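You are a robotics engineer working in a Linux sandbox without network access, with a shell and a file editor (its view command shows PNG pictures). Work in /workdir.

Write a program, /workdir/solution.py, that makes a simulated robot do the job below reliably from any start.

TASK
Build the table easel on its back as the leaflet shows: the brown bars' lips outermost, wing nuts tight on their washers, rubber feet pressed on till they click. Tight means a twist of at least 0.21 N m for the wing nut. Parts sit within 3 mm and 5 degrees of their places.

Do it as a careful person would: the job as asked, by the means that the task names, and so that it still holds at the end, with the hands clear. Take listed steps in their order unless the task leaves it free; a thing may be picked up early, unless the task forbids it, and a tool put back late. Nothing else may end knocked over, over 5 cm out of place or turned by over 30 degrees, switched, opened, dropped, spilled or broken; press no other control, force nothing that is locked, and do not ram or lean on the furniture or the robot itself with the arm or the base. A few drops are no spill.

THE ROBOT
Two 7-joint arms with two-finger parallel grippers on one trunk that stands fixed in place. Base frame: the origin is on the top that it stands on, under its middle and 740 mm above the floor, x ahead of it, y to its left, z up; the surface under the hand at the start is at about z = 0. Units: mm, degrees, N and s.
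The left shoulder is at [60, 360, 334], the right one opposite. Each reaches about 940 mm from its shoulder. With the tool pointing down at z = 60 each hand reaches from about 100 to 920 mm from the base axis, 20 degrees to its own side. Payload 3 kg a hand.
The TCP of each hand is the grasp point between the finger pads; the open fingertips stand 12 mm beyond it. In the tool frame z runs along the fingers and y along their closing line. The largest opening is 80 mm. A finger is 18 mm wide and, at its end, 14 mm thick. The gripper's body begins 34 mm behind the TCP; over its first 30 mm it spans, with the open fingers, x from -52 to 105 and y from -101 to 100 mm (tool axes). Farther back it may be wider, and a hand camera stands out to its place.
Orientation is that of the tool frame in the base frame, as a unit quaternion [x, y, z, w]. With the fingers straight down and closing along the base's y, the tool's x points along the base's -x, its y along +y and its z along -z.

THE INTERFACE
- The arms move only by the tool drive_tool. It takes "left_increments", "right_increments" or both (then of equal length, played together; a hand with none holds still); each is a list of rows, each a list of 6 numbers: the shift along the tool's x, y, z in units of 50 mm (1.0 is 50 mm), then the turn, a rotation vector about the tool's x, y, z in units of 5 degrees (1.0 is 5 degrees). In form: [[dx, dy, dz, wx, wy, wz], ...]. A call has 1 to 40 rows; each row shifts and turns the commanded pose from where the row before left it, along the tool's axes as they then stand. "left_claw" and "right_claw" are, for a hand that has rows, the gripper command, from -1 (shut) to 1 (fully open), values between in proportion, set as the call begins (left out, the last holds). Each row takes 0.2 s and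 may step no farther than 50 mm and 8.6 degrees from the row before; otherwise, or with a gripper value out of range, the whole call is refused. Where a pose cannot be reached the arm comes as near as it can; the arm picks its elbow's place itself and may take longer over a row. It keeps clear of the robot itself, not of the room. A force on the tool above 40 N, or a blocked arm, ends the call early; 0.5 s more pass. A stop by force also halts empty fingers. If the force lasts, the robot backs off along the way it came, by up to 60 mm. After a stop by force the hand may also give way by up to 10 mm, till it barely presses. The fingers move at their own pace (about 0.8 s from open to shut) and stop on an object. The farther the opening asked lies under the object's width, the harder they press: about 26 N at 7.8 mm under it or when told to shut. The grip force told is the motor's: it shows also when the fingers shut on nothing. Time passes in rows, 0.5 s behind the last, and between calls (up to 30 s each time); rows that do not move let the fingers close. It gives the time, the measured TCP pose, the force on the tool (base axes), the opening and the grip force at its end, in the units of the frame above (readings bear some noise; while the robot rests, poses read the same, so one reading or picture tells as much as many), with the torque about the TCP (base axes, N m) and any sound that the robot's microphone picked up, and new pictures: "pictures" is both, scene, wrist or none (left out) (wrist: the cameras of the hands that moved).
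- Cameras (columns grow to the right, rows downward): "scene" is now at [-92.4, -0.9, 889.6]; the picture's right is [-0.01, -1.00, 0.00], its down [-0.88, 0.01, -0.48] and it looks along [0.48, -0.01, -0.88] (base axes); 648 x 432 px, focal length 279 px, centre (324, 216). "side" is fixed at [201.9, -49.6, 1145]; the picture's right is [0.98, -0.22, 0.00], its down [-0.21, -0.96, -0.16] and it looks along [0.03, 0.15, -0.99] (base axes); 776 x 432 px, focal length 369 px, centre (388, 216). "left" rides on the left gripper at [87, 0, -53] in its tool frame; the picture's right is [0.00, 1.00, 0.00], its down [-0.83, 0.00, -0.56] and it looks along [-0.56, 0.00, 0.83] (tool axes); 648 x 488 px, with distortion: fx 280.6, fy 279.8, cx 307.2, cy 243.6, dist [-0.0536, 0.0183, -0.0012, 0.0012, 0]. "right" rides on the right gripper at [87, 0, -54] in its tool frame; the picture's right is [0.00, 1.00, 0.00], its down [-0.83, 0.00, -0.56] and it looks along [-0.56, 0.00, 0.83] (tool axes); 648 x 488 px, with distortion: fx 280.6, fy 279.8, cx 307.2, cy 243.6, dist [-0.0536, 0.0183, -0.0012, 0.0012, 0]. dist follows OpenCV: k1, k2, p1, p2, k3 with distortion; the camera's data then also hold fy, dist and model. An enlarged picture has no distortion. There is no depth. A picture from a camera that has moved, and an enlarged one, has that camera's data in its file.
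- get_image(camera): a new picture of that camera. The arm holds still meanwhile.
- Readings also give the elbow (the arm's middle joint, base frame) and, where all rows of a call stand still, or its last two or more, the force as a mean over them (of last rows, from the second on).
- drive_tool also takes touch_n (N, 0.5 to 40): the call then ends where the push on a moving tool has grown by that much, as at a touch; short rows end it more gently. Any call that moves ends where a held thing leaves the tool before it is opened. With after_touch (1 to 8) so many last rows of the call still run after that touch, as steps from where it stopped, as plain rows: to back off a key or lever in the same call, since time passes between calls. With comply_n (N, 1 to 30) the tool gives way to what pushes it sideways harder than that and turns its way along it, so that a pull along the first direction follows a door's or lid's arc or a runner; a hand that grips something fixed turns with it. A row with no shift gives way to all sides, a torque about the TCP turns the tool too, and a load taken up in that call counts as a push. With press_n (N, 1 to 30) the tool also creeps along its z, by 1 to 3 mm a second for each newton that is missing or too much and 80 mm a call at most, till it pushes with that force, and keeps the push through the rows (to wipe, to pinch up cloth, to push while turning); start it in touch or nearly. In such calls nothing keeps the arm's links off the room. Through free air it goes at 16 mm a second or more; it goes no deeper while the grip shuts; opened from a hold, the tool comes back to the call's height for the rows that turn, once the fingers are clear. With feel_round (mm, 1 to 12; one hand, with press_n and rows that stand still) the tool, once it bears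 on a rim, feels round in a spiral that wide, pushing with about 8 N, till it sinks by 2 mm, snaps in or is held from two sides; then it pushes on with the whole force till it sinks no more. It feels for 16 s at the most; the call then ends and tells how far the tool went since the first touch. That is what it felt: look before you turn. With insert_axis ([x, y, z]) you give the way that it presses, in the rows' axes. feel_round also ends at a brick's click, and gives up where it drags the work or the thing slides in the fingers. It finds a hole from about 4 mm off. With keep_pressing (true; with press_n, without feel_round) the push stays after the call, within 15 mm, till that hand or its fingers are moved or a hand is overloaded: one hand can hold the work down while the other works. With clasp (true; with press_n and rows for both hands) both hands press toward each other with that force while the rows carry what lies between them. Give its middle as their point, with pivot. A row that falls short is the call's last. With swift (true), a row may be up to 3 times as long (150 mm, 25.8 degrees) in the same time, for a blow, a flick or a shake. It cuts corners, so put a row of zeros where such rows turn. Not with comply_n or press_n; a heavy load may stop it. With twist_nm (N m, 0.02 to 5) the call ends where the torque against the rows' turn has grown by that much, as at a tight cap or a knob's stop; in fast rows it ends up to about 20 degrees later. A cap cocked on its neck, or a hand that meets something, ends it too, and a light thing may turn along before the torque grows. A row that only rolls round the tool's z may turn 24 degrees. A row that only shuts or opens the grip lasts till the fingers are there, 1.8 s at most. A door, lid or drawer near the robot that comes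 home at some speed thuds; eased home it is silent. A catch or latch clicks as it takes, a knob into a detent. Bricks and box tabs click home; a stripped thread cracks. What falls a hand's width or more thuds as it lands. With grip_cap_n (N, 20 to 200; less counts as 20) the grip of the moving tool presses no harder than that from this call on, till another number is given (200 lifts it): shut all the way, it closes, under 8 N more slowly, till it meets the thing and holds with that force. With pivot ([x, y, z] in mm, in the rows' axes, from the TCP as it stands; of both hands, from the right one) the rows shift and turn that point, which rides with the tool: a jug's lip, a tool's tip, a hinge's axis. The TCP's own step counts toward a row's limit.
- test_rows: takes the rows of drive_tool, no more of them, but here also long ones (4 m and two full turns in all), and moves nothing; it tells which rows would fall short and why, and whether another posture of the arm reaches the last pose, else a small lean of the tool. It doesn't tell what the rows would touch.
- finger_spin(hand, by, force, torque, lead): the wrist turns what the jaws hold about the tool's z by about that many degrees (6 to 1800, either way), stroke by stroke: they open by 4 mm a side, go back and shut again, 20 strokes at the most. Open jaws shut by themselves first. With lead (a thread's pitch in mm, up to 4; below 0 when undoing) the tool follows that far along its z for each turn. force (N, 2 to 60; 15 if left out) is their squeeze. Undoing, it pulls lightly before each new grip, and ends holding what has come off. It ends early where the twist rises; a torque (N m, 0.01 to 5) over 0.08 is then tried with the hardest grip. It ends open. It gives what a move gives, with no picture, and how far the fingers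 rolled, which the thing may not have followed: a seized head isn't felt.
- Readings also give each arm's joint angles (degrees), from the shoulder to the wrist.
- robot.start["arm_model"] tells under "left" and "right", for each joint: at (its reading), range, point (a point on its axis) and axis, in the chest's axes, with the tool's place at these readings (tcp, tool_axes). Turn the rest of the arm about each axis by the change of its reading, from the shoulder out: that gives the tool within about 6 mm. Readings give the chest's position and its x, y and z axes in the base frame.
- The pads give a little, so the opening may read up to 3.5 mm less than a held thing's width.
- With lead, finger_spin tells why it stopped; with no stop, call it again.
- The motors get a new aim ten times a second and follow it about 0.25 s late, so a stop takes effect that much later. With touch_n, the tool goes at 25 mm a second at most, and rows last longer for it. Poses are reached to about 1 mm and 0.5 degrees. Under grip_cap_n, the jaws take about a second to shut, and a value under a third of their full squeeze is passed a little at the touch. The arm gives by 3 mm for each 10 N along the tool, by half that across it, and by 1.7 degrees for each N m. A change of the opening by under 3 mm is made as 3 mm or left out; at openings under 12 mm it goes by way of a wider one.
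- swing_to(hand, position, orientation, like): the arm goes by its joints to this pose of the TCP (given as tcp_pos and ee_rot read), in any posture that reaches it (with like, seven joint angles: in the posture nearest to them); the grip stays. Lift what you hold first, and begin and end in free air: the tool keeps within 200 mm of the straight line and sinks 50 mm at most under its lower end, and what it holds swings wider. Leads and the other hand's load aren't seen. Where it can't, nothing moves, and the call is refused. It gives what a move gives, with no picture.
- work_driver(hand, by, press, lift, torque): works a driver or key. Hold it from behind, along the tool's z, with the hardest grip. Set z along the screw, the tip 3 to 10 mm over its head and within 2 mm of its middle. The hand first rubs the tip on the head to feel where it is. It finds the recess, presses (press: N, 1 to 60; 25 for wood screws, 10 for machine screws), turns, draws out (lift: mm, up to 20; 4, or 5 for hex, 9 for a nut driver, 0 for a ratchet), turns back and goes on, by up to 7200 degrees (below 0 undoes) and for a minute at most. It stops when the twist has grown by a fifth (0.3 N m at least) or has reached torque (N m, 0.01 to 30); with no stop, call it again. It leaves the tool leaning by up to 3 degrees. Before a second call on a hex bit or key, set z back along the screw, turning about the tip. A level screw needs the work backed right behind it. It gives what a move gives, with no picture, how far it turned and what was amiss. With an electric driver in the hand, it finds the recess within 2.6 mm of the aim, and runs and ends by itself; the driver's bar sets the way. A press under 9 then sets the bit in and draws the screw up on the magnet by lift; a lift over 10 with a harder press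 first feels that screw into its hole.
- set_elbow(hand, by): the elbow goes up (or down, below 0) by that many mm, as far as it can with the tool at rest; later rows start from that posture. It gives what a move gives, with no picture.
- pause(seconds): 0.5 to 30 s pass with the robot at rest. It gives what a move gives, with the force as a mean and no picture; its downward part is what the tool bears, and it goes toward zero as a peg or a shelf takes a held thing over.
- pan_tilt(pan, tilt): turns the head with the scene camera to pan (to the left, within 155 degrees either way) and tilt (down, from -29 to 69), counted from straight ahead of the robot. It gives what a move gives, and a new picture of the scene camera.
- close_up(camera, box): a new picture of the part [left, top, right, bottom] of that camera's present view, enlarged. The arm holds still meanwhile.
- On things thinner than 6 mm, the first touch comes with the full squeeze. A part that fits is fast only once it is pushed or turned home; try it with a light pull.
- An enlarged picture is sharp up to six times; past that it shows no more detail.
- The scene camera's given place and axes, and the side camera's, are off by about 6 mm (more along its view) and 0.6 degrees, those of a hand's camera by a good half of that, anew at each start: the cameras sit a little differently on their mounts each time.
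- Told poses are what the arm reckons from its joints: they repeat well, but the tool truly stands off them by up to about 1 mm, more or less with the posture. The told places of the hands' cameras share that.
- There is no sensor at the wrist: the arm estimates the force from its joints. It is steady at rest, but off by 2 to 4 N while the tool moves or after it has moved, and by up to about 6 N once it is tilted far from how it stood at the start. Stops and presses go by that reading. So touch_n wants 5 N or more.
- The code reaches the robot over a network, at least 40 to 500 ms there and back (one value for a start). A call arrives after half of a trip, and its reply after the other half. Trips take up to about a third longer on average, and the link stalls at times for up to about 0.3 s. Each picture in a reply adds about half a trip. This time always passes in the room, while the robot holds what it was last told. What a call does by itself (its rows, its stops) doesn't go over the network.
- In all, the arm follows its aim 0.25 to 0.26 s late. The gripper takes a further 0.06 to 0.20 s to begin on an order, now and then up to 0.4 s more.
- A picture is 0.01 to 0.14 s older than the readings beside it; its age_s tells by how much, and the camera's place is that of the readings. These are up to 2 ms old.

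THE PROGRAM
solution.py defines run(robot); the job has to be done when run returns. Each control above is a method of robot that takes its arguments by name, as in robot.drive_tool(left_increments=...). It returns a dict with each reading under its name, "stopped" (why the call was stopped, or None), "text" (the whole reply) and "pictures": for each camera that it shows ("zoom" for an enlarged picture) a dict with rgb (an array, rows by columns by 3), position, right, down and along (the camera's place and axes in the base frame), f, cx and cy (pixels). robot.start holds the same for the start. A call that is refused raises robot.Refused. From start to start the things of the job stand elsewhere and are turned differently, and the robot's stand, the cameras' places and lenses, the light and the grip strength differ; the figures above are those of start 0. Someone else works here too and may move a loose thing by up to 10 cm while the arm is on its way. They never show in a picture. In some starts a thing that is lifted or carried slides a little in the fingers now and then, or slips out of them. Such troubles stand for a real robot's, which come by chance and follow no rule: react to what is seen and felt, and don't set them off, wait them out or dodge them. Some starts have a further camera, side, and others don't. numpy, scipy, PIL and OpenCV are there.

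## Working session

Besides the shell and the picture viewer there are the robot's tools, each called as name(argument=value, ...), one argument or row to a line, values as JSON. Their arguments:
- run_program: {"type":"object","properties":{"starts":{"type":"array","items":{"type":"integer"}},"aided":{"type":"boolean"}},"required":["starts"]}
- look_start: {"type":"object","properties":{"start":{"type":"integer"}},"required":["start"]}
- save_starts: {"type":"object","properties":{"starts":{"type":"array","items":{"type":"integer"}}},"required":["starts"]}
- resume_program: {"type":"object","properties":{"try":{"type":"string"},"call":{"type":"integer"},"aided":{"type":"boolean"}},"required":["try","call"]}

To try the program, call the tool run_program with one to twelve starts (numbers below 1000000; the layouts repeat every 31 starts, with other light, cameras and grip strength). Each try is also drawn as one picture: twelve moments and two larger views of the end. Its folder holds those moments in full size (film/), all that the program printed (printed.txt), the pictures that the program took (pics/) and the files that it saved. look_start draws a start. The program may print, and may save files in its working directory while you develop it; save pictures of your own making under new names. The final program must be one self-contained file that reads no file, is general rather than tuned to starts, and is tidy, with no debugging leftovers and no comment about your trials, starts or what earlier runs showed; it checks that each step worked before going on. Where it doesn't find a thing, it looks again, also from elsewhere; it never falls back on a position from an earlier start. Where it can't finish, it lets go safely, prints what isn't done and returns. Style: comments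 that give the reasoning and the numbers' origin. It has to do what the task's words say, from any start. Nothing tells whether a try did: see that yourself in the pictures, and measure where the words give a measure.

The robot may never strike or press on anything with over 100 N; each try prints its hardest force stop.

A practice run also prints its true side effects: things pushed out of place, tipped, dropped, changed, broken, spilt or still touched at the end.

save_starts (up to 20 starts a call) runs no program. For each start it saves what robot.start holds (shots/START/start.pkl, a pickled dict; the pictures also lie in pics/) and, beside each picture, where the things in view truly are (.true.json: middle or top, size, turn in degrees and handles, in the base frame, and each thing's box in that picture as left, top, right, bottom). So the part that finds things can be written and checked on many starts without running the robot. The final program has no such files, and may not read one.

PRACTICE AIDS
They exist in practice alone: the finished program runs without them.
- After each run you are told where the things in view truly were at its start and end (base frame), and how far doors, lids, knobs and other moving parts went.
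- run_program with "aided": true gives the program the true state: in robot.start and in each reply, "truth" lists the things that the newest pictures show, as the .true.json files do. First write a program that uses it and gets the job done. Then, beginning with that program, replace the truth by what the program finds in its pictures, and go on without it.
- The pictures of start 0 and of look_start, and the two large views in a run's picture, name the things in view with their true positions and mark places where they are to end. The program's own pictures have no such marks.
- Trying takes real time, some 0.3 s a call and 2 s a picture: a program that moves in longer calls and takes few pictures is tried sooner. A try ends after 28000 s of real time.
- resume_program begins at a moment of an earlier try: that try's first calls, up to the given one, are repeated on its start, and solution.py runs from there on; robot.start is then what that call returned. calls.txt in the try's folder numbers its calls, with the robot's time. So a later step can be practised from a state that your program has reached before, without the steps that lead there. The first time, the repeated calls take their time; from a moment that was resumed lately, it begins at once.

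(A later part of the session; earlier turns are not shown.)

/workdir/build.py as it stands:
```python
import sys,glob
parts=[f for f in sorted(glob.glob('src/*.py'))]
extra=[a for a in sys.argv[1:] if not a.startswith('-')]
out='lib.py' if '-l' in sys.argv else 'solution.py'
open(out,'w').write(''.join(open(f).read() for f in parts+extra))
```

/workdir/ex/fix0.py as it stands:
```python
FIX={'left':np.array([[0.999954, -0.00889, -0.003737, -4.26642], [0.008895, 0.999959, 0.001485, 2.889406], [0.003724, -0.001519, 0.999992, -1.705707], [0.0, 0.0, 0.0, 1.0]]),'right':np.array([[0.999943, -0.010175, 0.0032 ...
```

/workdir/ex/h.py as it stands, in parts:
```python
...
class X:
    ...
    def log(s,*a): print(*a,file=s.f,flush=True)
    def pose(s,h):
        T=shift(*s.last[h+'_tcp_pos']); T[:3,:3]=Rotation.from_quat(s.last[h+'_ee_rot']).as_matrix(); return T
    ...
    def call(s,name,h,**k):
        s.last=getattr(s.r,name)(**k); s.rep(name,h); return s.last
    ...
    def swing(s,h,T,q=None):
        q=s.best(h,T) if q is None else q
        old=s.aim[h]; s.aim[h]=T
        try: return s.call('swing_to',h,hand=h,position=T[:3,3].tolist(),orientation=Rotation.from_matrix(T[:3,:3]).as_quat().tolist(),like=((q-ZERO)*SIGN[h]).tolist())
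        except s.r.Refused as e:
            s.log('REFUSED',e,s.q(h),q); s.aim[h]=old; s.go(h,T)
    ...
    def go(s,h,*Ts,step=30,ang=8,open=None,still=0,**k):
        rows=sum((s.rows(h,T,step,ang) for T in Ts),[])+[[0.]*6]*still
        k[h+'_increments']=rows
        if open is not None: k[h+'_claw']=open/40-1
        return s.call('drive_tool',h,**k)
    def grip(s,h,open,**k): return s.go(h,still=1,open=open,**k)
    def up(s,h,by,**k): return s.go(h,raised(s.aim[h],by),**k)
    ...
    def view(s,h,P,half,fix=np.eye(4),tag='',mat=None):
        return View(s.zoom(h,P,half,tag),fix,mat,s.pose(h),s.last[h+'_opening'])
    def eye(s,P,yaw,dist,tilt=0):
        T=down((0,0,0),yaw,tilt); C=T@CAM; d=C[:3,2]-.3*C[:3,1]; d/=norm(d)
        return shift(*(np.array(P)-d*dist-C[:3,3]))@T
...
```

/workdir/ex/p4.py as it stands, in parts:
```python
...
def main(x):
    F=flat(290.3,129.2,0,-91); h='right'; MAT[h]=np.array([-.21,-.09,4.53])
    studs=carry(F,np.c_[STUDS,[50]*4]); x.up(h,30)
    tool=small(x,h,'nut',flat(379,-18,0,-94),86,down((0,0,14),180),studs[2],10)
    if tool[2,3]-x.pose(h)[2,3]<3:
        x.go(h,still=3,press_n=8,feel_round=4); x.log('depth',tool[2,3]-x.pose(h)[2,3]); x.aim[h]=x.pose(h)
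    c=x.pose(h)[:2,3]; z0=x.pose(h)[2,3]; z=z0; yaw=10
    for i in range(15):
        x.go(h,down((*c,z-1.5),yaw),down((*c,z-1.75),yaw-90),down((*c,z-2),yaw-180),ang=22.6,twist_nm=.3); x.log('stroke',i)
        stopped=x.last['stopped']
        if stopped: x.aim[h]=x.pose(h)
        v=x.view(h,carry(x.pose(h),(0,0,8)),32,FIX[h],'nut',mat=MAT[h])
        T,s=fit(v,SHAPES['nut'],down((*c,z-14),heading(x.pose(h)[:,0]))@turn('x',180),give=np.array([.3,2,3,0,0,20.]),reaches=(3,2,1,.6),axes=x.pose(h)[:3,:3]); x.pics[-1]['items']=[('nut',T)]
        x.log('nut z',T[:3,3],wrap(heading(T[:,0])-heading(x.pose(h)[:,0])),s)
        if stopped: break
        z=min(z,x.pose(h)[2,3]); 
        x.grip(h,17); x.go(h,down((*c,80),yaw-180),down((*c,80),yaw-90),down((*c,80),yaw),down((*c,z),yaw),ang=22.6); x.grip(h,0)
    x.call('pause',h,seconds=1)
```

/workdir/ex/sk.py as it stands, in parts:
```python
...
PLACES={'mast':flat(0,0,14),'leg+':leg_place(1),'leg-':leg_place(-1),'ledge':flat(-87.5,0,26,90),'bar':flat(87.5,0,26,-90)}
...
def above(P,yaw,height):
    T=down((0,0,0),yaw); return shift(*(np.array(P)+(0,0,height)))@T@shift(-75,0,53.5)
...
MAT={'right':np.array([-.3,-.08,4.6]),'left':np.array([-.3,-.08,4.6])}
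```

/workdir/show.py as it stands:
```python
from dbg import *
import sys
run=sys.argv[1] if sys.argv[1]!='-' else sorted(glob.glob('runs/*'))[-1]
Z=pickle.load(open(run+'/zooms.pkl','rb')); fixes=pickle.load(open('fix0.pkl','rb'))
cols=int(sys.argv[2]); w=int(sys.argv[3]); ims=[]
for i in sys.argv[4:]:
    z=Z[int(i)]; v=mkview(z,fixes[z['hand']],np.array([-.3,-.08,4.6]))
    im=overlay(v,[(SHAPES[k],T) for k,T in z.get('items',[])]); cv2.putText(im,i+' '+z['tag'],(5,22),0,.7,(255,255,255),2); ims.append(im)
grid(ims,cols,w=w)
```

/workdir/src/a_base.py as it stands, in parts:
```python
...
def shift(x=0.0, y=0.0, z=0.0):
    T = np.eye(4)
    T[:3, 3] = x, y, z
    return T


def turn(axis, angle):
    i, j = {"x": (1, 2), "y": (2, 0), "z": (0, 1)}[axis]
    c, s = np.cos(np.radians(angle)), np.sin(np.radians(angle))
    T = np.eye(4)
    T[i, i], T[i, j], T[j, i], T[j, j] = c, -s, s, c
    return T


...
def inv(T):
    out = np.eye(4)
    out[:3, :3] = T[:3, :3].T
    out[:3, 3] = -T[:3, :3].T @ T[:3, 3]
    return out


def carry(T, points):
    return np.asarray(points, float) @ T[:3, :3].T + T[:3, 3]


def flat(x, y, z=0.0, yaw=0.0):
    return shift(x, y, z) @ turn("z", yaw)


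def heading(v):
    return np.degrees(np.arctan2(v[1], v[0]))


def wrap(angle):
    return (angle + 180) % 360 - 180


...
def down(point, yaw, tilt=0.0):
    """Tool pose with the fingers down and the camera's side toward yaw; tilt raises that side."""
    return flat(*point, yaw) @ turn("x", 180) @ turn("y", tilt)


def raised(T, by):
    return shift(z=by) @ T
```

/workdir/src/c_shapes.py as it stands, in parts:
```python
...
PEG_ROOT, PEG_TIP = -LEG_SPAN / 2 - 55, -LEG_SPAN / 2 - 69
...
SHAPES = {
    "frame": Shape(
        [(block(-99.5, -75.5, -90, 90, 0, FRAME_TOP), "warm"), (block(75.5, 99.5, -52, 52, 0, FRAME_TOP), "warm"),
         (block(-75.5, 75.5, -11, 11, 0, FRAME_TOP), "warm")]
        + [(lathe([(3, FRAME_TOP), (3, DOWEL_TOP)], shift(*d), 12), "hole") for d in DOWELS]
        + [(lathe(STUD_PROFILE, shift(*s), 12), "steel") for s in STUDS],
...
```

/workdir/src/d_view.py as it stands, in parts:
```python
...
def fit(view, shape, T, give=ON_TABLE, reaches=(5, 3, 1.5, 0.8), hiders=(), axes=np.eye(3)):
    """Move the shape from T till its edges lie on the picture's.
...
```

resume_program(
  try="013_start0",
  call=158,
  aided=true,
)

```text
start 0: the program ran to its end; ended at 285 s after 29 calls; force stops 0; side effects: te nut0 is still touched; picture: runs/017_start0/film.png
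truly, at the start (base frame, mm): easel back frame middle [207.0, 146.0, 25.0], turned -34.0 degrees; easel leg middle [370.0, 345.0, 6.0], turned -11.0 degrees; easel leg middle [354.0, 415.0, 6.0], turned 3.0 degrees; easel mast middle [413.0, 478.0, 6.0], turned -170.0 degrees; canvas ledge middle [419.0, -198.0, 16.0], turned -93.0 degrees; top clamp bar middle [482.0, -211.0, 12.0], turned -108.0 degrees; wing nut middle [512.0, -343.0, 9.0], turned -103.0 degrees; wing nut middle [450.0, -319.0, 9.0], turned -179.0 degrees; wing nut middle [207.0, -368.0, 9.0], turned 138.0 degrees; rubber foot middle [102.0, -181.0, 10.0], turned 97.0 degrees; rubber foot middle [187.0, -60.0, 10.0], turned 169.0 degrees; easel leaflet middle [582.0, 74.0, 133.0], turned -91.0 degrees; fittings board middle [290.0, -220.0, 9.0], turned -90.0 degrees
truly, at the end (base frame, mm): easel back frame middle [291.0, 130.0, 25.0], turned -91.0 degrees; easel leg middle [229.0, 156.0, 20.0], turned -174.0 degrees; easel leg middle [353.0, 155.0, 20.0], turned -177.0 degrees; easel mast middle [290.0, 93.0, 20.0], turned -91.0 degrees; canvas ledge middle [291.0, 217.0, 42.0], turned 180.0 degrees; top clamp bar middle [290.0, 43.0, 38.0], turned 179.0 degrees; easel washer middle [326.0, 42.0, 39.0], turned 90.0 degrees; easel washer middle [253.0, 42.0, 39.0], turned 90.0 degrees; wing nut middle [327.0, 42.0, 53.0], turned 160.0 degrees; wing nut middle [512.0, -343.0, 9.0], turned -103.0 degrees; wing nut middle [450.0, -319.0, 9.0], turned -179.0 degrees; rubber foot middle [102.0, -181.0, 10.0], turned 97.0 degrees; rubber foot middle [187.0, -60.0, 10.0], turned 169.0 degrees; easel leaflet middle [586.0, 74.0, 133.0], turned -90.0 degrees; fittings board middle [290.0, -220.0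, 9.0], turned -90.0 degrees; black paint pan middle [303.0, 609.0, 6.0], turned -92.0 degrees
```

```bash
cd /workdir && cut -c1-320 $(ls -d runs/* | tail -1)/log.txt | grep -v -e zoom| sed 's/drive_tool //; s/STOP.*\(\[.*\)/STOP \1/' | tail -n +16 | grep -B1 -e stroke -e STOP -e '^[a-z]' | grep -v -e '^--' -e stroke; python3 show.py - 4 480 5 8 11 -4 -3 -2 -1
```

```text
depth 4.399962456941154
17 267.6 r [327.   41.7  59.1] err [ 0.5   0.    1.6   0.25 -0.21  0.1 ] F [-0.8 -4.2  5.5] M [-0.3   0.1   0.01] open 12.0 26.4  
nut z [326.59  41.21  46.14] 0.10679738944369888 0.7328853680579586
22 276.1 r [327.4  41.6  58.1] err [ 0.9  -0.1   1.    0.26 -0.32  0.33] F [ 2.1 -2.1  3.7] M [-0.03 -0.12 -0.02] open 12.2 26.1  
nut z [326.61  41.01  45.17] 0.40267510356633807 0.7596207944313658
26 281.9 r [326.7  42.   57.4] err [ 0.2   0.3  -0.7   0.36 -0.2   0.33] F [ 1.  -0.6 -0.8] M [-0.06 -0.14 -0.26] open 12.4 25.6  
27 283.3 r [326.6  41.9  57.3] err [  0.1    0.2    1.2   -0.27  -0.49 149.27] F [-0.8 -2.  -0.5] M [ 0.03 -0.11  0.07] open 12.4 26.1 STOP ['stopped in row 4 (right hand): the torque grew by the am
nut z [326.8   42.5   44.47] -6.317814606056032 0.46905686337094027Traceback (most recent call last):
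  File "/workdir/show.py", line 7, in <module>
    z=Z[int(i)]; v=mkview(z,fixes[z['hand']],np.array([-.3,-.08,4.6]))
      ~^^^^^^^^
IndexError: list index out of range
```

```bash
cd /workdir && python3 - <<'EOF'
s=open('ex/p4.py').read()
a=s.index("    c=x.pose(h)[:2,3]")
s=s[:a]+'''    c=x.pose(h)[:2,3]; z0=x.pose(h)[2,3]; z=z0; yaw=10; nz=z0-14
    def look():
        v=x.view(h,carry(x.pose(h),(0,0,8)),32,FIX[h],'nut',mat=MAT[h])
        T,s=max((fit(v,SHAPES['nut'],down((*c,nz),heading(x.pose(h)[:,0])+a)@turn('x',180),give=np.array([.3,2,3,0,0,20.]),reaches=(3,2,1,.6),axes=x.pose(h)[:3,:3]) for a in (0,20)),key=lambda r:r[1]); x.pics[-1]['items']=[('nut',T)]
        x.log('nut z',T[:3,3],wrap(heading(T[:,0])-heading(x.pose(h)[:,0])),s); return T[2,3]
    for i in range(15):
        if nz<41.2:
            x.go(h,down((*c,z-6),yaw),step=2)
            for a in range(15,181,15):
                x.go(h,down((*c,z-6),yaw-a),still=3); x.log('stroke',i,a)
        else:
            x.go(h,down((*c,z-1),yaw),down((*c,z-1.4),yaw-90),down((*c,z-1.8),yaw-180),ang=22.6); x.log('stroke',i)
        nz=look(); z=nz+14.5
        if abs(x.last[h+'_wrist_torque'][2])>.45 or (nz<40.5 and i>9): break
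        x.grip(h,17); x.go(h,down((*c,80),yaw-180),down((*c,80),yaw-90),down((*c,80),yaw),down((*c,z),yaw),ang=22.6); x.grip(h,0)
    x.call('pause',h,seconds=1)
'''
open('ex/p4.py','w').write(s)
EOF
python3 build.py ex/h.py ex/fix0.py ex/sk.py ex/p4.py
```

```text
(no output)
```

resume_program(
  try="013_start0",
  call=158,
  aided=true,
)

```text
start 0: the program ran to its end; ended at 407 s after 103 calls; force stops 0; side effects: te nut0 is still touched; picture: runs/018_start0/film.png
truly, at the start (base frame, mm): easel back frame middle [207.0, 146.0, 25.0], turned -34.0 degrees; easel leg middle [370.0, 345.0, 6.0], turned -11.0 degrees; easel leg middle [354.0, 415.0, 6.0], turned 3.0 degrees; easel mast middle [413.0, 478.0, 6.0], turned -170.0 degrees; canvas ledge middle [419.0, -198.0, 16.0], turned -93.0 degrees; top clamp bar middle [482.0, -211.0, 12.0], turned -108.0 degrees; wing nut middle [512.0, -343.0, 9.0], turned -103.0 degrees; wing nut middle [450.0, -319.0, 9.0], turned -179.0 degrees; wing nut middle [207.0, -368.0, 9.0], turned 138.0 degrees; rubber foot middle [102.0, -181.0, 10.0], turned 97.0 degrees; rubber foot middle [187.0, -60.0, 10.0], turned 169.0 degrees; easel leaflet middle [582.0, 74.0, 133.0], turned -91.0 degrees; fittings board middle [290.0, -220.0, 9.0], turned -90.0 degrees
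truly, at the end (base frame, mm): easel back frame middle [385.0, 117.0, 26.0], turned -151.0 degrees; easel leg middle [378.0, 184.0, 22.0], turned 34.0 degrees; easel leg middle [437.0, 76.0, 22.0], turned 32.0 degrees; easel mast middle [353.0, 100.0, 21.0], turned -152.0 degrees; canvas ledge middle [462.0, 158.0, 44.0], turned 118.0 degrees; top clamp bar middle [309.0, 76.0, 38.0], turned 119.0 degrees; easel washer middle [326.0, 43.0, 39.0], turned 28.0 degrees; easel washer middle [291.0, 108.0, 39.0], turned 29.0 degrees; wing nut middle [326.0, 43.0, 48.0], turned 47.0 degrees; wing nut middle [512.0, -343.0, 9.0], turned -103.0 degrees; wing nut middle [450.0, -319.0, 9.0], turned -179.0 degrees; fittings board middle [290.0, -220.0, 9.0], turned -90.0 degrees; easel leaflet middle [654.0, 43.0, 133.0], turned -90.0 degrees; black paint pan middle [303.0, 609.0, 6.0], turned -92.0 degrees; purple paint pan middle [243.0, 609.0, 6.0], turned -81.0 degrees; watercolour brush middle [386.0, 690.0, 15.0], turned 0.0 degrees
```

```bash
cd /workdir && cut -c1-320 $(ls -d runs/* | tail -1)/log.txt | grep -v -e zoom| sed 's/drive_tool //; s/STOP.*\(\[.*\)/STOP \1/' | tail -n +16 | grep -B1 -e stroke -e STOP -e '^[a-z]' | grep -v -e '^--' -e stroke | sed 's/err \[ *[^ ]* *[^ ]* *\([^ ]*\) *[^ ]* *[^ ]* */e [\1 /'; python3 show.py - 4 480 -4 -3 -2 -1
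```

```text
depth 4.3999953576579145
17 267.9 r [327.1  41.6  59.6] e [1.4 -0.13] F [-1.  -3.1  3.6] M [-0.11  0.07  0.08] open 12.0 26.4  
nut z [326.67  41.1   46.16] 0.34220737794552747 0.7766062567771976
22 276.4 r [327.3  41.9  59.8] e [0.94 -0.02] F [-0.1 -3.8  6.2] M [-0.28 -0.02  0.07] open 11.6 26.1  
nut z [326.59  41.5   45.39] 0.46203853839125486 0.777615068743458
27 284.8 r [327.1  41.4  59.1] e [1.01 -0.02] F [ 0.6 -1.3  1.7] M [-0.2   0.07 -0.1 ] open 11.8 25.7  
nut z [326.7   40.88  44.79] 0.8070617928810577 0.7806728750066564
32 292.8 r [326.7  41.4  58.6] e [1.11 -0.02] F [-0.2 -1.2  3.6] M [-0.05  0.02 -0.14] open 11.8 25.6  
nut z [326.64  41.18  44.24] 1.4750951774174723 0.8065357577270482
37 300.5 r [327.   42.   58.1] e [1.16 0.1 ] F [-1.4 -2.7  2.2] M [-0.06 -0.05 -0.03] open 11.8 25.4  
nut z [326.61  41.39  43.65] 1.1778962791019865 0.7699712045519582
42 308.7 r [327.3  41.8  57.9] e [1.55 0.1 ] F [ 0.5 -1.7  5.9] M [-0.07 -0.24  0.09] open 11.6 25.8  
nut z [326.64  41.23  43.41] 2.3766482310727497 0.7772811783210206
47 316.9 r [326.7  41.3  57. ] e [0.89 -0.24] F [ 1.4 -1.5  2.4] M [0.01 0.13 0.  ] open 11.8 26.1  
nut z [326.65  41.22  42.53] 3.1565779316937324 0.7525113056721876
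52 325.0 r [326.3  42.2  56.1] e [0.87 -0.02] F [-0.4 -1.5  2.1] M [-0.07 -0.06 -0.25] open 12.0 25.9  
nut z [326.53  41.86  42.48] 2.9398773141678305 0.6997938820751665
57 333.6 r [327.5  41.5  56.5] e [1.32 -0.13] F [ 2.5 -2.7  5.1] M [0.14 0.13 0.05] open 11.6 25.8  
nut z [326.68  41.01  41.93] 3.817142482677667 0.7178102518102806
62 341.8 r [326.5  41.7  55.6] e [0.97 -0.13] F [-1.1 -1.9  1.6] M [-0.09  0.11  0.04] open 11.8 25.8  
nut z [326.59  41.52  41.27] 3.0554856612248216 0.6966718611920844
67 349.5 r [327.   41.9  55.2] e [1.23 -0.36] F [-1.7 -5.7  5.8] M [-0.03 -0.15 -0.1 ] open 11.6 25.7  
nut z [326.66  41.14  41.19] 5.175480523243209 0.5759857005858726
73 358.3 r [326.8  42.2  55.1] e [5.41 0.19] F [-3.  -5.6 14.4] M [-0.08  0.14 -0.13] open 11.6 25.9  
74 360.0 r [327.1  42.4  55. ] e [5.31 0.08] F [-3.  -4.5 16.3] M [-0.3  -0.13  0.08] open 11.6 25.9  
75 361.7 r [327.2  42.6  55. ] e [5.31 0.09] F [-0.8 -3.3 15.2] M [-0.28 -0.09  0.02] open 11.6 26.0  
76 363.4 r [327.2  42.6  54.9] e [5.21 0.31] F [-2.5 -2.5 14.6] M [-0.15 -0.3   0.09] open 11.6 25.9  
77 365.2 r [327.3  42.7  54.8] e [5.11 0.32] F [ 0.7 -0.6 10.7] M [-0.16 -0.01  0.16] open 11.6 26.5  
78 366.9 r [327.4  42.7  54.7] e [5.01 0.39] F [-0.7 -2.6 12.4] M [ 0.11  0.03 -0.18] open 11.6 26.0  
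79 368.6 r [327.5  42.8  54.6] e [4.91 0.38] F [ 0.2 -1.1 11.1] M [-0.05 -0.13  0.08] open 11.6 25.7  
80 370.3 r [327.6  42.8  54.5] e [4.81 0.37] F [-0.9 -0.3 12.2] M [-0.1  -0.11  0.01] open 11.6 26.2  
81 372.1 r [327.8  42.6  54.4] e [4.71 0.03] F [ 2.  -1.  12.2] M [ 0.11  0.13 -0.14] open 11.6 25.8  
82 373.8 r [327.8  42.6  54.3] e [4.61 0.24] F [ 0.1 -1.8 12.6] M [-0.06  0.11  0.16] open 11.6 26.3  
83 375.5 r [327.9  42.6  54.2] e [4.51 0.54] F [-0.6 -0.6 11.8] M [-0.18 -0.1  -0.13] open 11.6 25.9  
84 377.2 r [328.1  42.6  53.9] e [4.21 0.33] F [ 0.2  0.1 11.9] M [-0.14  0.02 -0.06] open 11.2 25.7  
nut z [326.51  42.    40.91] 19.35750808742364 0.7003921177906869
90 386.1 r [326.5  42.3  55.7] e [6.29 0.41] F [-1.7 -6.4 13.4] M [ 0.1   0.02 -0.12] open 10.8 26.0  
91 387.9 r [326.8  42.5  55.6] e [6.19 0.3 ] F [-3.3 -3.2 15.1] M [ 0.12 -0.16  0.06] open 10.8 25.7  
92 389.6 r [327.   42.7  55.5] e [6.09 0.56] F [-2.1 -3.1 14.1] M [ 0.28 -0.07  0.16] open 11.0 25.9  
93 391.3 r [327.1  42.9  55.5] e [6.09 0.82] F [-1.4 -3.2 15.1] M [0.02 0.01 0.53] open 11.2 25.7  
94 393.0 r [328.3  44.1  55.4] e [5.99 0.58] F [ 3.1 -0.1 12.8] M [ 0.11 -0.05  0.1 ] open 11.2 25.9  
95 394.7 r [328.6  43.8  55.4] e [5.99 0.46] F [ 2.   0.7 14.4] M [-0.1  -0.15  0.35] open 11.2 25.6  
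96 396.4 r [327.7  43.7  55.3] e [5.89 0.7 ] F [ 0.5  0.4 13.6] M [ 0.1  -0.1   0.17] open 11.2 26.0  
97 398.1 r [327.8  43.4  55.3] e [5.89 0.94] F [ 1.   0.2 13.2] M [ 0.06 -0.19  0.43] open 11.6 26.1  
98 399.8 r [327.2  43.3  55.1] e [5.69 0.69] F [-0.3 -0.2 15.7] M [ 0.07 -0.28  0.35] open 11.6 25.8  
99 401.6 r [327.2  43.5  55. ] e [5.59 1.33] F [ 1.7  0.2 13.7] M [0.21 0.07 0.45] open 12.2 25.9  
100 403.3 r [327.1  43.6  54.7] e [5.29 1.35] F [-2.   0.5 13.7] M [-0.29  0.03  0.74] open 14.0 26.5  
101 405.0 r [326.1  43.4  54.5] e [5.09 1.71] F [-2.4 -0.1 11.3] M [-0.09  0.02  0.68] open 15.6 26.0  
nut z [326.49  42.02  39.71] 30.34882313293832 0.4136775906940903
```

View /workdir/pics/a.png

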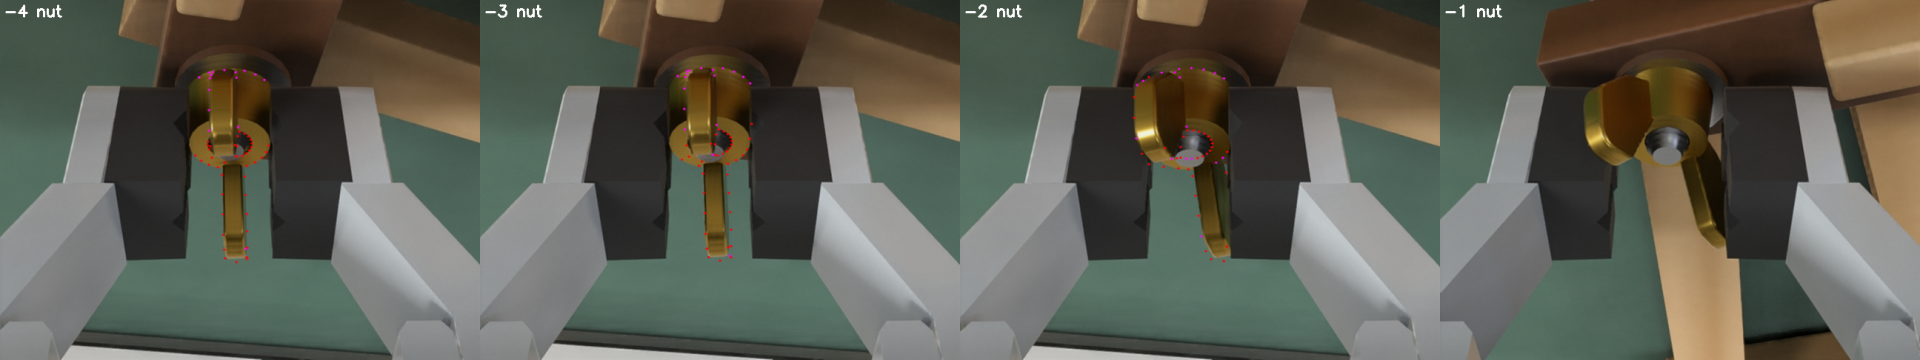

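```bash
cd /workdir
cat > ex/p5.py <<'EOF'
def main(x):
    F=flat(290.6,129.2,0,-91); h='left'; MAT[h]=np.array([-.21,-.09,4.53]); sh=SHAPES['foot']
    x.up('right',120); x.swing('right',down((400,-400,350),180))
    x.swing(h,x.eye((290,129,20),90,260,15)); v=x.view(h,(290,129,20),300,FIX[h],'easel'); MAT[h]=v.mat
    T0=shift(102,-181,0)
    x.swing(h,above((102,-181,20),100,150)); x.grip(h,30)
    v=x.view(h,(102,-181,10),25,FIX[h],'foot above',mat=MAT[h])
    T,s=fit(v,sh,T0,give=np.array([10,10,0,0,0,0.]),reaches=(3,2,1,.6)); x.log('part',T[:3,3],s); x.pics[-1]['items']=[('foot',T)]
    G=down((0,0,17),95,-36)@shift(z=-3)
    x.go(h,raised(T@G,40),ang=6); x.view(h,(102,-181,10),30,FIX[h],'near',mat=MAT[h]);  x.pics[-1]['items']=[('foot',T)]
    x.go(h,T@G,step=5,touch_n=10); x.grip(h,0); held=inv(x.pose(h))@T; held[1,3]=0
    x.up(h,80); v=x.view(h,carry(x.pose(h),(0,0,8)),30,FIX[h],'held',mat=MAT[h]); x.pics[-1]['items']=[('foot',x.pose(h)@held)]
    L=F@PLACES['leg+']; yaw=heading(L[:,0]); 
    x.go(h,down((250,150,200),100,0)); x.swing(h,down((400,400,200),yaw,20))
    x.swing('right',down(carry(L,(40,0,100)),yaw)); x.grip('right',30)
    v=x.view('right',carry(L,(80,0,6)),300,FIX['right'],'hold',mat=np.array([-.21,-.09,4.53]))
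    x.go('right',down(carry(L,(40,0,11)),yaw),step=10,touch_n=10); x.grip('right',0)
    mouth=carry(L,(PEG_TIP,0,6))
    tool=down((0,0,0),yaw,54); tool=shift(*(mouth-carry(tool@held,(0,0,0))))@tool; way=L[:3,0]
    x.log('axis',(tool@held)[:3,2],way)
    x.swing(h,shift(*(-8*way+(0,0,60)))@tool); x.go(h,shift(*(-8*way))@tool,step=8,touch_n=12)
    v=x.view(h,mouth,45,FIX[h],'before peg',mat=MAT[h]); P=x.pose(h)@held
    T,s=fit(v,sh,P,give=np.array([3,3,.5,0,0,0.]),reaches=(2,1,.6)); x.log('foot',T[:3,3]-P[:3,3],s)
    L2,s=fit(v,SHAPES['leg'],L,give=np.array([5,5,0,0,0,1.]),reaches=(3,2,1,.6)); x.log('leg',carry(L2,(PEG_TIP,0,6))-mouth,s); x.pics[-1]['items']=[('foot',T),('leg',L2)]
    d=carry(L2,(PEG_TIP,0,6))-T[:3,3]; x.log('d',d); d[2]=0
    tool=shift(*d)@x.aim[h]
    x.go(h,shift(*(-2*way))@tool,step=3)
    for k in range(2,28,2):
        x.go(h,shift(*(k*way))@tool,step=2,still=2); x.log('push',k,'went',(x.pose(h)[:3,3]-tool[:3,3])@way,'F',np.array(x.last[h+'_force'])@way,np.array(x.last['right_force'])@way)
        if k in (4,10,16): x.view(h,mouth,45,FIX[h],'push %d'%k,mat=MAT[h])
        if abs(np.array(x.last[h+'_force'])@way)>28: break
    x.view(h,mouth,45,FIX[h],'pushed',mat=MAT[h])
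    x.grip(h,28); x.go(h,shift(*(-30*way+(0,0,10)))@x.aim[h]); x.view(h,mouth,45,FIX[h],'end',mat=MAT[h])
EOF
python3 build.py ex/h.py ex/fix0.py ex/sk.py ex/p5.py
```

```text
(no output)
```

resume_program(
  try="013_start0",
  call=158,
  aided=true,
)

```text
start 0: the program ran to its end; ended at 309 s after 45 calls; force stops 0; side effects: te leg1 is still touched; picture: runs/019_start0/film.png
truly, at the start (base frame, mm): easel back frame middle [207.0, 146.0, 25.0], turned -34.0 degrees; easel leg middle [370.0, 345.0, 6.0], turned -11.0 degrees; easel leg middle [354.0, 415.0, 6.0], turned 3.0 degrees; easel mast middle [413.0, 478.0, 6.0], turned -170.0 degrees; canvas ledge middle [419.0, -198.0, 16.0], turned -93.0 degrees; top clamp bar middle [482.0, -211.0, 12.0], turned -108.0 degrees; wing nut middle [512.0, -343.0, 9.0], turned -103.0 degrees; wing nut middle [450.0, -319.0, 9.0], turned -179.0 degrees; wing nut middle [207.0, -368.0, 9.0], turned 138.0 degrees; rubber foot middle [102.0, -181.0, 10.0], turned 97.0 degrees; rubber foot middle [187.0, -60.0, 10.0], turned 169.0 degrees; easel leaflet middle [582.0, 74.0, 133.0], turned -91.0 degrees; fittings board middle [290.0, -220.0, 9.0], turned -90.0 degrees
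truly, at the end (base frame, mm): easel back frame middle [290.0, 130.0, 25.0], turned -91.0 degrees; easel leg middle [228.0, 156.0, 20.0], turned -137.0 degrees; easel leg middle [353.0, 155.0, 20.0], turned -44.0 degrees; easel mast middle [290.0, 92.0, 20.0], turned -91.0 degrees; canvas ledge middle [291.0, 217.0, 42.0], turned 179.0 degrees; top clamp bar middle [290.0, 43.0, 38.0], turned 179.0 degrees; easel washer middle [326.0, 42.0, 39.0], turned 90.0 degrees; easel washer middle [253.0, 42.0, 39.0], turned 90.0 degrees; wing nut middle [379.0, -18.0, 9.0], turned -94.0 degrees; wing nut middle [512.0, -343.0, 9.0], turned -103.0 degrees; wing nut middle [450.0, -319.0, 9.0], turned -179.0 degrees; rubber foot middle [102.0, -181.0, 10.0], turned 97.0 degrees; rubber foot middle [187.0, -60.0, 10.0], turned 169.0 degrees; easel leaflet middle [586.0, 74.0, 133.0], turned -90.0 degrees; black paint pan middle [303.0, 609.0, 6.0], turned -92.0 degrees; fittings board middle [290.0, -220.0, 9.0], turned -90.0 degrees
truly, parts that move: light switch rocker turns from -7 (shut) to 7 (open) degrees: 7 at the start, 7 to 7 on the way, 7 at the end; second light switch rocker turns from -7 (shut) to 7 (open) degrees: 7 at the start, 7 to 7 on the way, 7 at the end
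```

```bash
cd /workdir && cut -c1-320 $(ls -d runs/* | tail -1)/log.txt | grep -v -e zoom| sed 's/drive_tool //; s/STOP.*\(\[.*\)/STOP \1/; s/ M \[[^]]*\]//' ; python3 show.py - 4 480 1 2 3 4 5 6 7 -3 -2 -1
```

```text
1 245.4 r [ 316.7 -246.1  214.2] err [-0.6  -0.2   1.    0.11 -0.23 -0.  ] F [ 2.5 -1.7 -0.8] open 25.8 0.1  
2 248.2 swing_to r [ 400.7 -400.3  349.9] err [ 0.7  -0.3  -0.1   0.23  0.23  0.34] F [ 0.1 -0.8 -0.6] open 25.8 0.0  
3 251.0 swing_to l [289.6  69.6 205.7] err [-0.4  -0.19  0.13  0.03 -0.1   0.15] F [-1.  -0.7  2.6] open 31.2 0.1  
REFUSED it found no way there; nothing moved [ -43.4  -12.6  -11.7 -151.2    7.7  126.4   75.1] [ -77.02   29.08   -8.11 -112.37    6.26  141.03   36.  ]
5 254.6 l [ 147.1 -196.2  132.1] err [32.08 58.66 15.6   2.99  0.18 -1.89] F [ 0.8 -0.1  0.1] open 31.2 0.1  ['left hand out of reach, approached as far as the arm can: row 11 (row 11: the arm would meet the other arm; short by 11.0 mm and 1.0 degrees)']
6 255.5 l [ 147.2 -196.1  132.2] err [32.18 58.76 15.7   2.91  0.25 -1.89] F [ 0.7 -0.1  0.1] open 31.2 0.1  
part [ 101.38 -181.6     0.  ] 0.9411764705882353
8 257.9 l [ 135.4 -116.9   79.7] err [34.18 62.95 20.27  2.78  0.48 -1.79] F [ 1.4 -3.   2.4] open 31.2 0.1  
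10 259.8 l [ 135.5 -117.7   66.9] err [34.28 62.15 47.47  2.86  0.41 -1.77] F [ 1.1 -1.6  2.1] open 31.2 0.1  ['left hand out of reach, approached as far as the arm can: row 4 (row 4: joint 6 at its end (1 is at the shoulder); short by 6.0 mm and 0.0 degrees)']
11 260.9 l [ 135.4 -117.7   66.9] err [34.18 62.15 47.47  2.86  0.41 -1.77] F [ 1.1 -1.6  2.2] open 0.0 19.1  
12 262.2 l [ 136.  -121.2  147.2] err [34.78 58.65 47.77  2.89  0.28 -1.64] F [ 0.7 -2.5 -0.8] open 0.0 19.7  
14 267.1 l [296.2 197.1 265.2] err [46.2  47.1  65.2   2.89  0.42 -2.05] F [-1.2 -1.4 -1.1] open 0.0 19.6  
15 271.7 swing_to l [400.3 399.7 199.7] err [ 0.3  -0.3  -0.3   0.16 -0.06 -0.1 ] F [ 1.3 -0.5 -0.8] open 0.0 18.7  
16 274.2 swing_to r [336.9  89.8 113.9] err [-0.52  0.51 -0.1  -0.09 -0.07  0.02] F [ 1.3 -0.1 -1.1] open 25.8 0.0  
17 275.3 r [337.1  89.4 114. ] err [-0.32  0.11  0.   -0.09 -0.07 -0.14] F [ 1.2  0.1 -1.1] open 29.8 0.0  
19 279.9 r [336.9  89.1  24.7] err [-0.52 -0.19 -0.3  -0.   -0.   -0.14] F [ 0.5  0.  -0.6] open 29.8 0.0  
20 281.2 r [336.9  89.1  24.8] err [-0.52 -0.19 -0.2  -0.   -0.   -0.14] F [ 0.3 -0.2 -0.2] open 17.4 26.1  
axis [0.23 0.97 0.05] [-0.23 -0.97  0.  ]
21 283.1 swing_to l [399.1 351.8 145.5] err [-0.3  -0.67  0.33 -0.03 -0.17  0.04] F [ 1.9 -3.8 -0.1] open 0.0 18.5  
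22 286.2 l [399.7 352.3  84.4] err [ 0.3  -0.17 -0.77  0.16 -0.16  0.11] F [ 2.  -3.2  1.4] open 0.0 18.7  
foot [-0.01 -0.01  0.  ] 0.002250978085039943
leg [0.51 1.21 0.  ] 0.9358974358974357
d [-1.91 -6.55  0.98]
24 287.7 l [397.7 347.4  84.6] err [-0.25 -0.46 -0.57  0.05 -0.11 -0.  ] F [ 1.5 -3.3  0.5] open 0.0 19.2  
25 289.2 l [397.9 344.1  84.5] err [ 0.86  0.13 -0.67  0.16 -0.16  0.11] F [ 0.9 -2.5 -0.6] open 0.0 19.0  
push 2 went 1.674259403757739 F 2.227137940280294 0.07441540915035916
26 290.5 l [396.7 342.1  85.7] err [ 0.12  0.08  0.53  0.16 -0.16  0.11] F [ 2.3 -3.1  0.5] open 0.0 18.8  
push 4 went 3.8960730098075502 F 2.4902540394217914 -0.6012974904526178
28 292.1 l [396.6 340.2  85.4] err [ 0.48  0.12  0.23  0.16 -0.16  0.11] F [ 1.6 -3.2  0.6] open 0.0 18.7  
push 6 went 5.7684066730660435 F 2.748045804332808 -0.5554534015124535
29 293.4 l [395.5 338.2  85.5] err [-0.16  0.07  0.33  0.16 -0.16  0.11] F [ 2.2 -2.9 -0.8] open 0.0 19.4  
push 8 went 7.967298234645781 F 2.3185011766509906 -0.12025949809052358
30 294.7 l [395.7 336.1  85.7] err [ 0.5  -0.08  0.53  0.16 -0.16  0.11] F [ 2.8 -2.1 -1. ] open 0.0 19.3  
push 10 went 9.965540671734853 F 1.402269280866967 -0.3378564498014885
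32 296.3 l [394.6 334.   85.3] err [-0.14 -0.24  0.13  0.16 -0.16  0.11] F [ 1.2 -0.4 -0.4] open 0.0 18.6  
push 12 went 12.261769686935041 F 0.11428528084077898 0.07441540915035916
33 297.6 l [394.6 332.3  85.4] err [ 0.32  0.01  0.23  0.16 -0.16  0.11] F [ 0.6 -3.3 -1.5] open 0.0 19.6  
push 14 went 13.916506398482532 F 3.0746037026540716 -0.38370053874165294
34 298.9 l [393.6 330.4  85.5] err [-0.23  0.06  0.33  0.16 -0.16  0.11] F [ 1.8 -2.1 -0.2] open 0.0 18.8  
push 16 went 15.995138461971774 F 1.631489725567789 -0.12025949809052358
36 300.6 l [393.5 328.1  85.5] err [ 0.13 -0.3   0.33  0.16 -0.16  0.11] F [ 0.  -1.3 -0.4] open 0.0 19.5  
push 18 went 18.25682193971197 F 1.2653868970657378 -0.3607784942715707
37 301.9 l [393.5 326.1  85.4] err [ 0.59 -0.35  0.23  0.16 -0.16  0.11] F [ 0.9 -1.   0. ] open 0.0 19.3  
push 20 went 20.203571012120797 F 0.7670761359736737 -0.42954462768181734
38 303.2 l [392.7 324.4  85.3] err [ 0.25 -0.1   0.13  0.16 -0.16  0.11] F [ 1.8 -1.5  2. ] open 0.0 19.0  
push 22 went 22.041684079429004 F 1.0474650038451405 -0.26344104065112933
39 304.5 l [392.5 322.9  85.4] err [ 0.51  0.35  0.23  0.16 -0.16  0.11] F [ 2.6 -2.7  1.1] open 0.0 19.2  
push 24 went 23.547589972675787 F 2.0321380915297795 -0.38370053874165294
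40 305.8 l [391.3 320.7  85.1] err [-0.23  0.09 -0.07  0.16 -0.16  0.11] F [ 3.5 -1.4  1.3] open 0.0 19.1  
push 26 went 25.964078485966468 F 0.5604527942333016 -0.4581159478920121
42 307.4 l [391.3 320.7  85.1] err [-0.23  0.09 -0.07  0.16 -0.16  0.11] F [ 3.4 -1.2  1.4] open 28.0 0.0  
43 308.5 l [398.9 349.8  95.7] err [ 0.49 -0.01  0.53  0.16 -0.16  0.11] F [ 1.7 -6.4 -0.1] open 28.0 0.0  
```

```bash
cd /workdir && ls && ls src ex runs && wc -l src/*.py ex/*.py
```

```text
build.py
dbg.py
ex
fix0.pkl
fix_r0.pkl
lay.py
mont.py
pics
runs
shots
show.py
solution.py
src
start0
t.py
ex:
base.py
e1.py
e2.py
e3.py
e4.py
e5.py
fix0.py
h.py
kin.py
p1.py
p2.py
p3.py
p4.py
p5.py
sk.py

runs:
003_start0
004_start0
005_start11
005_start15
005_start25
005_start5
006_start0
007_start0
008_start0
009_start0
010_start0
011_start0
012_start0
013_start0
014_start0
015_start0
016_start0
017_start0
018_start0
019_start0

src:
a_base.py
b_arm.py
c_shapes.py
d_view.py
   80 src/a_base.py
  105 src/b_arm.py
  110 src/c_shapes.py
  195 src/d_view.py
   34 ex/base.py
   27 ex/e1.py
   10 ex/e2.py
   30 ex/e3.py
   21 ex/e4.py
   41 ex/e5.py
    1 ex/fix0.py
   59 ex/h.py
   48 ex/kin.py
   21 ex/p1.py
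    9 ex/p2.py
   11 ex/p3.py
   26 ex/p4.py
   33 ex/p5.py
   69 ex/sk.py
  930 total
```

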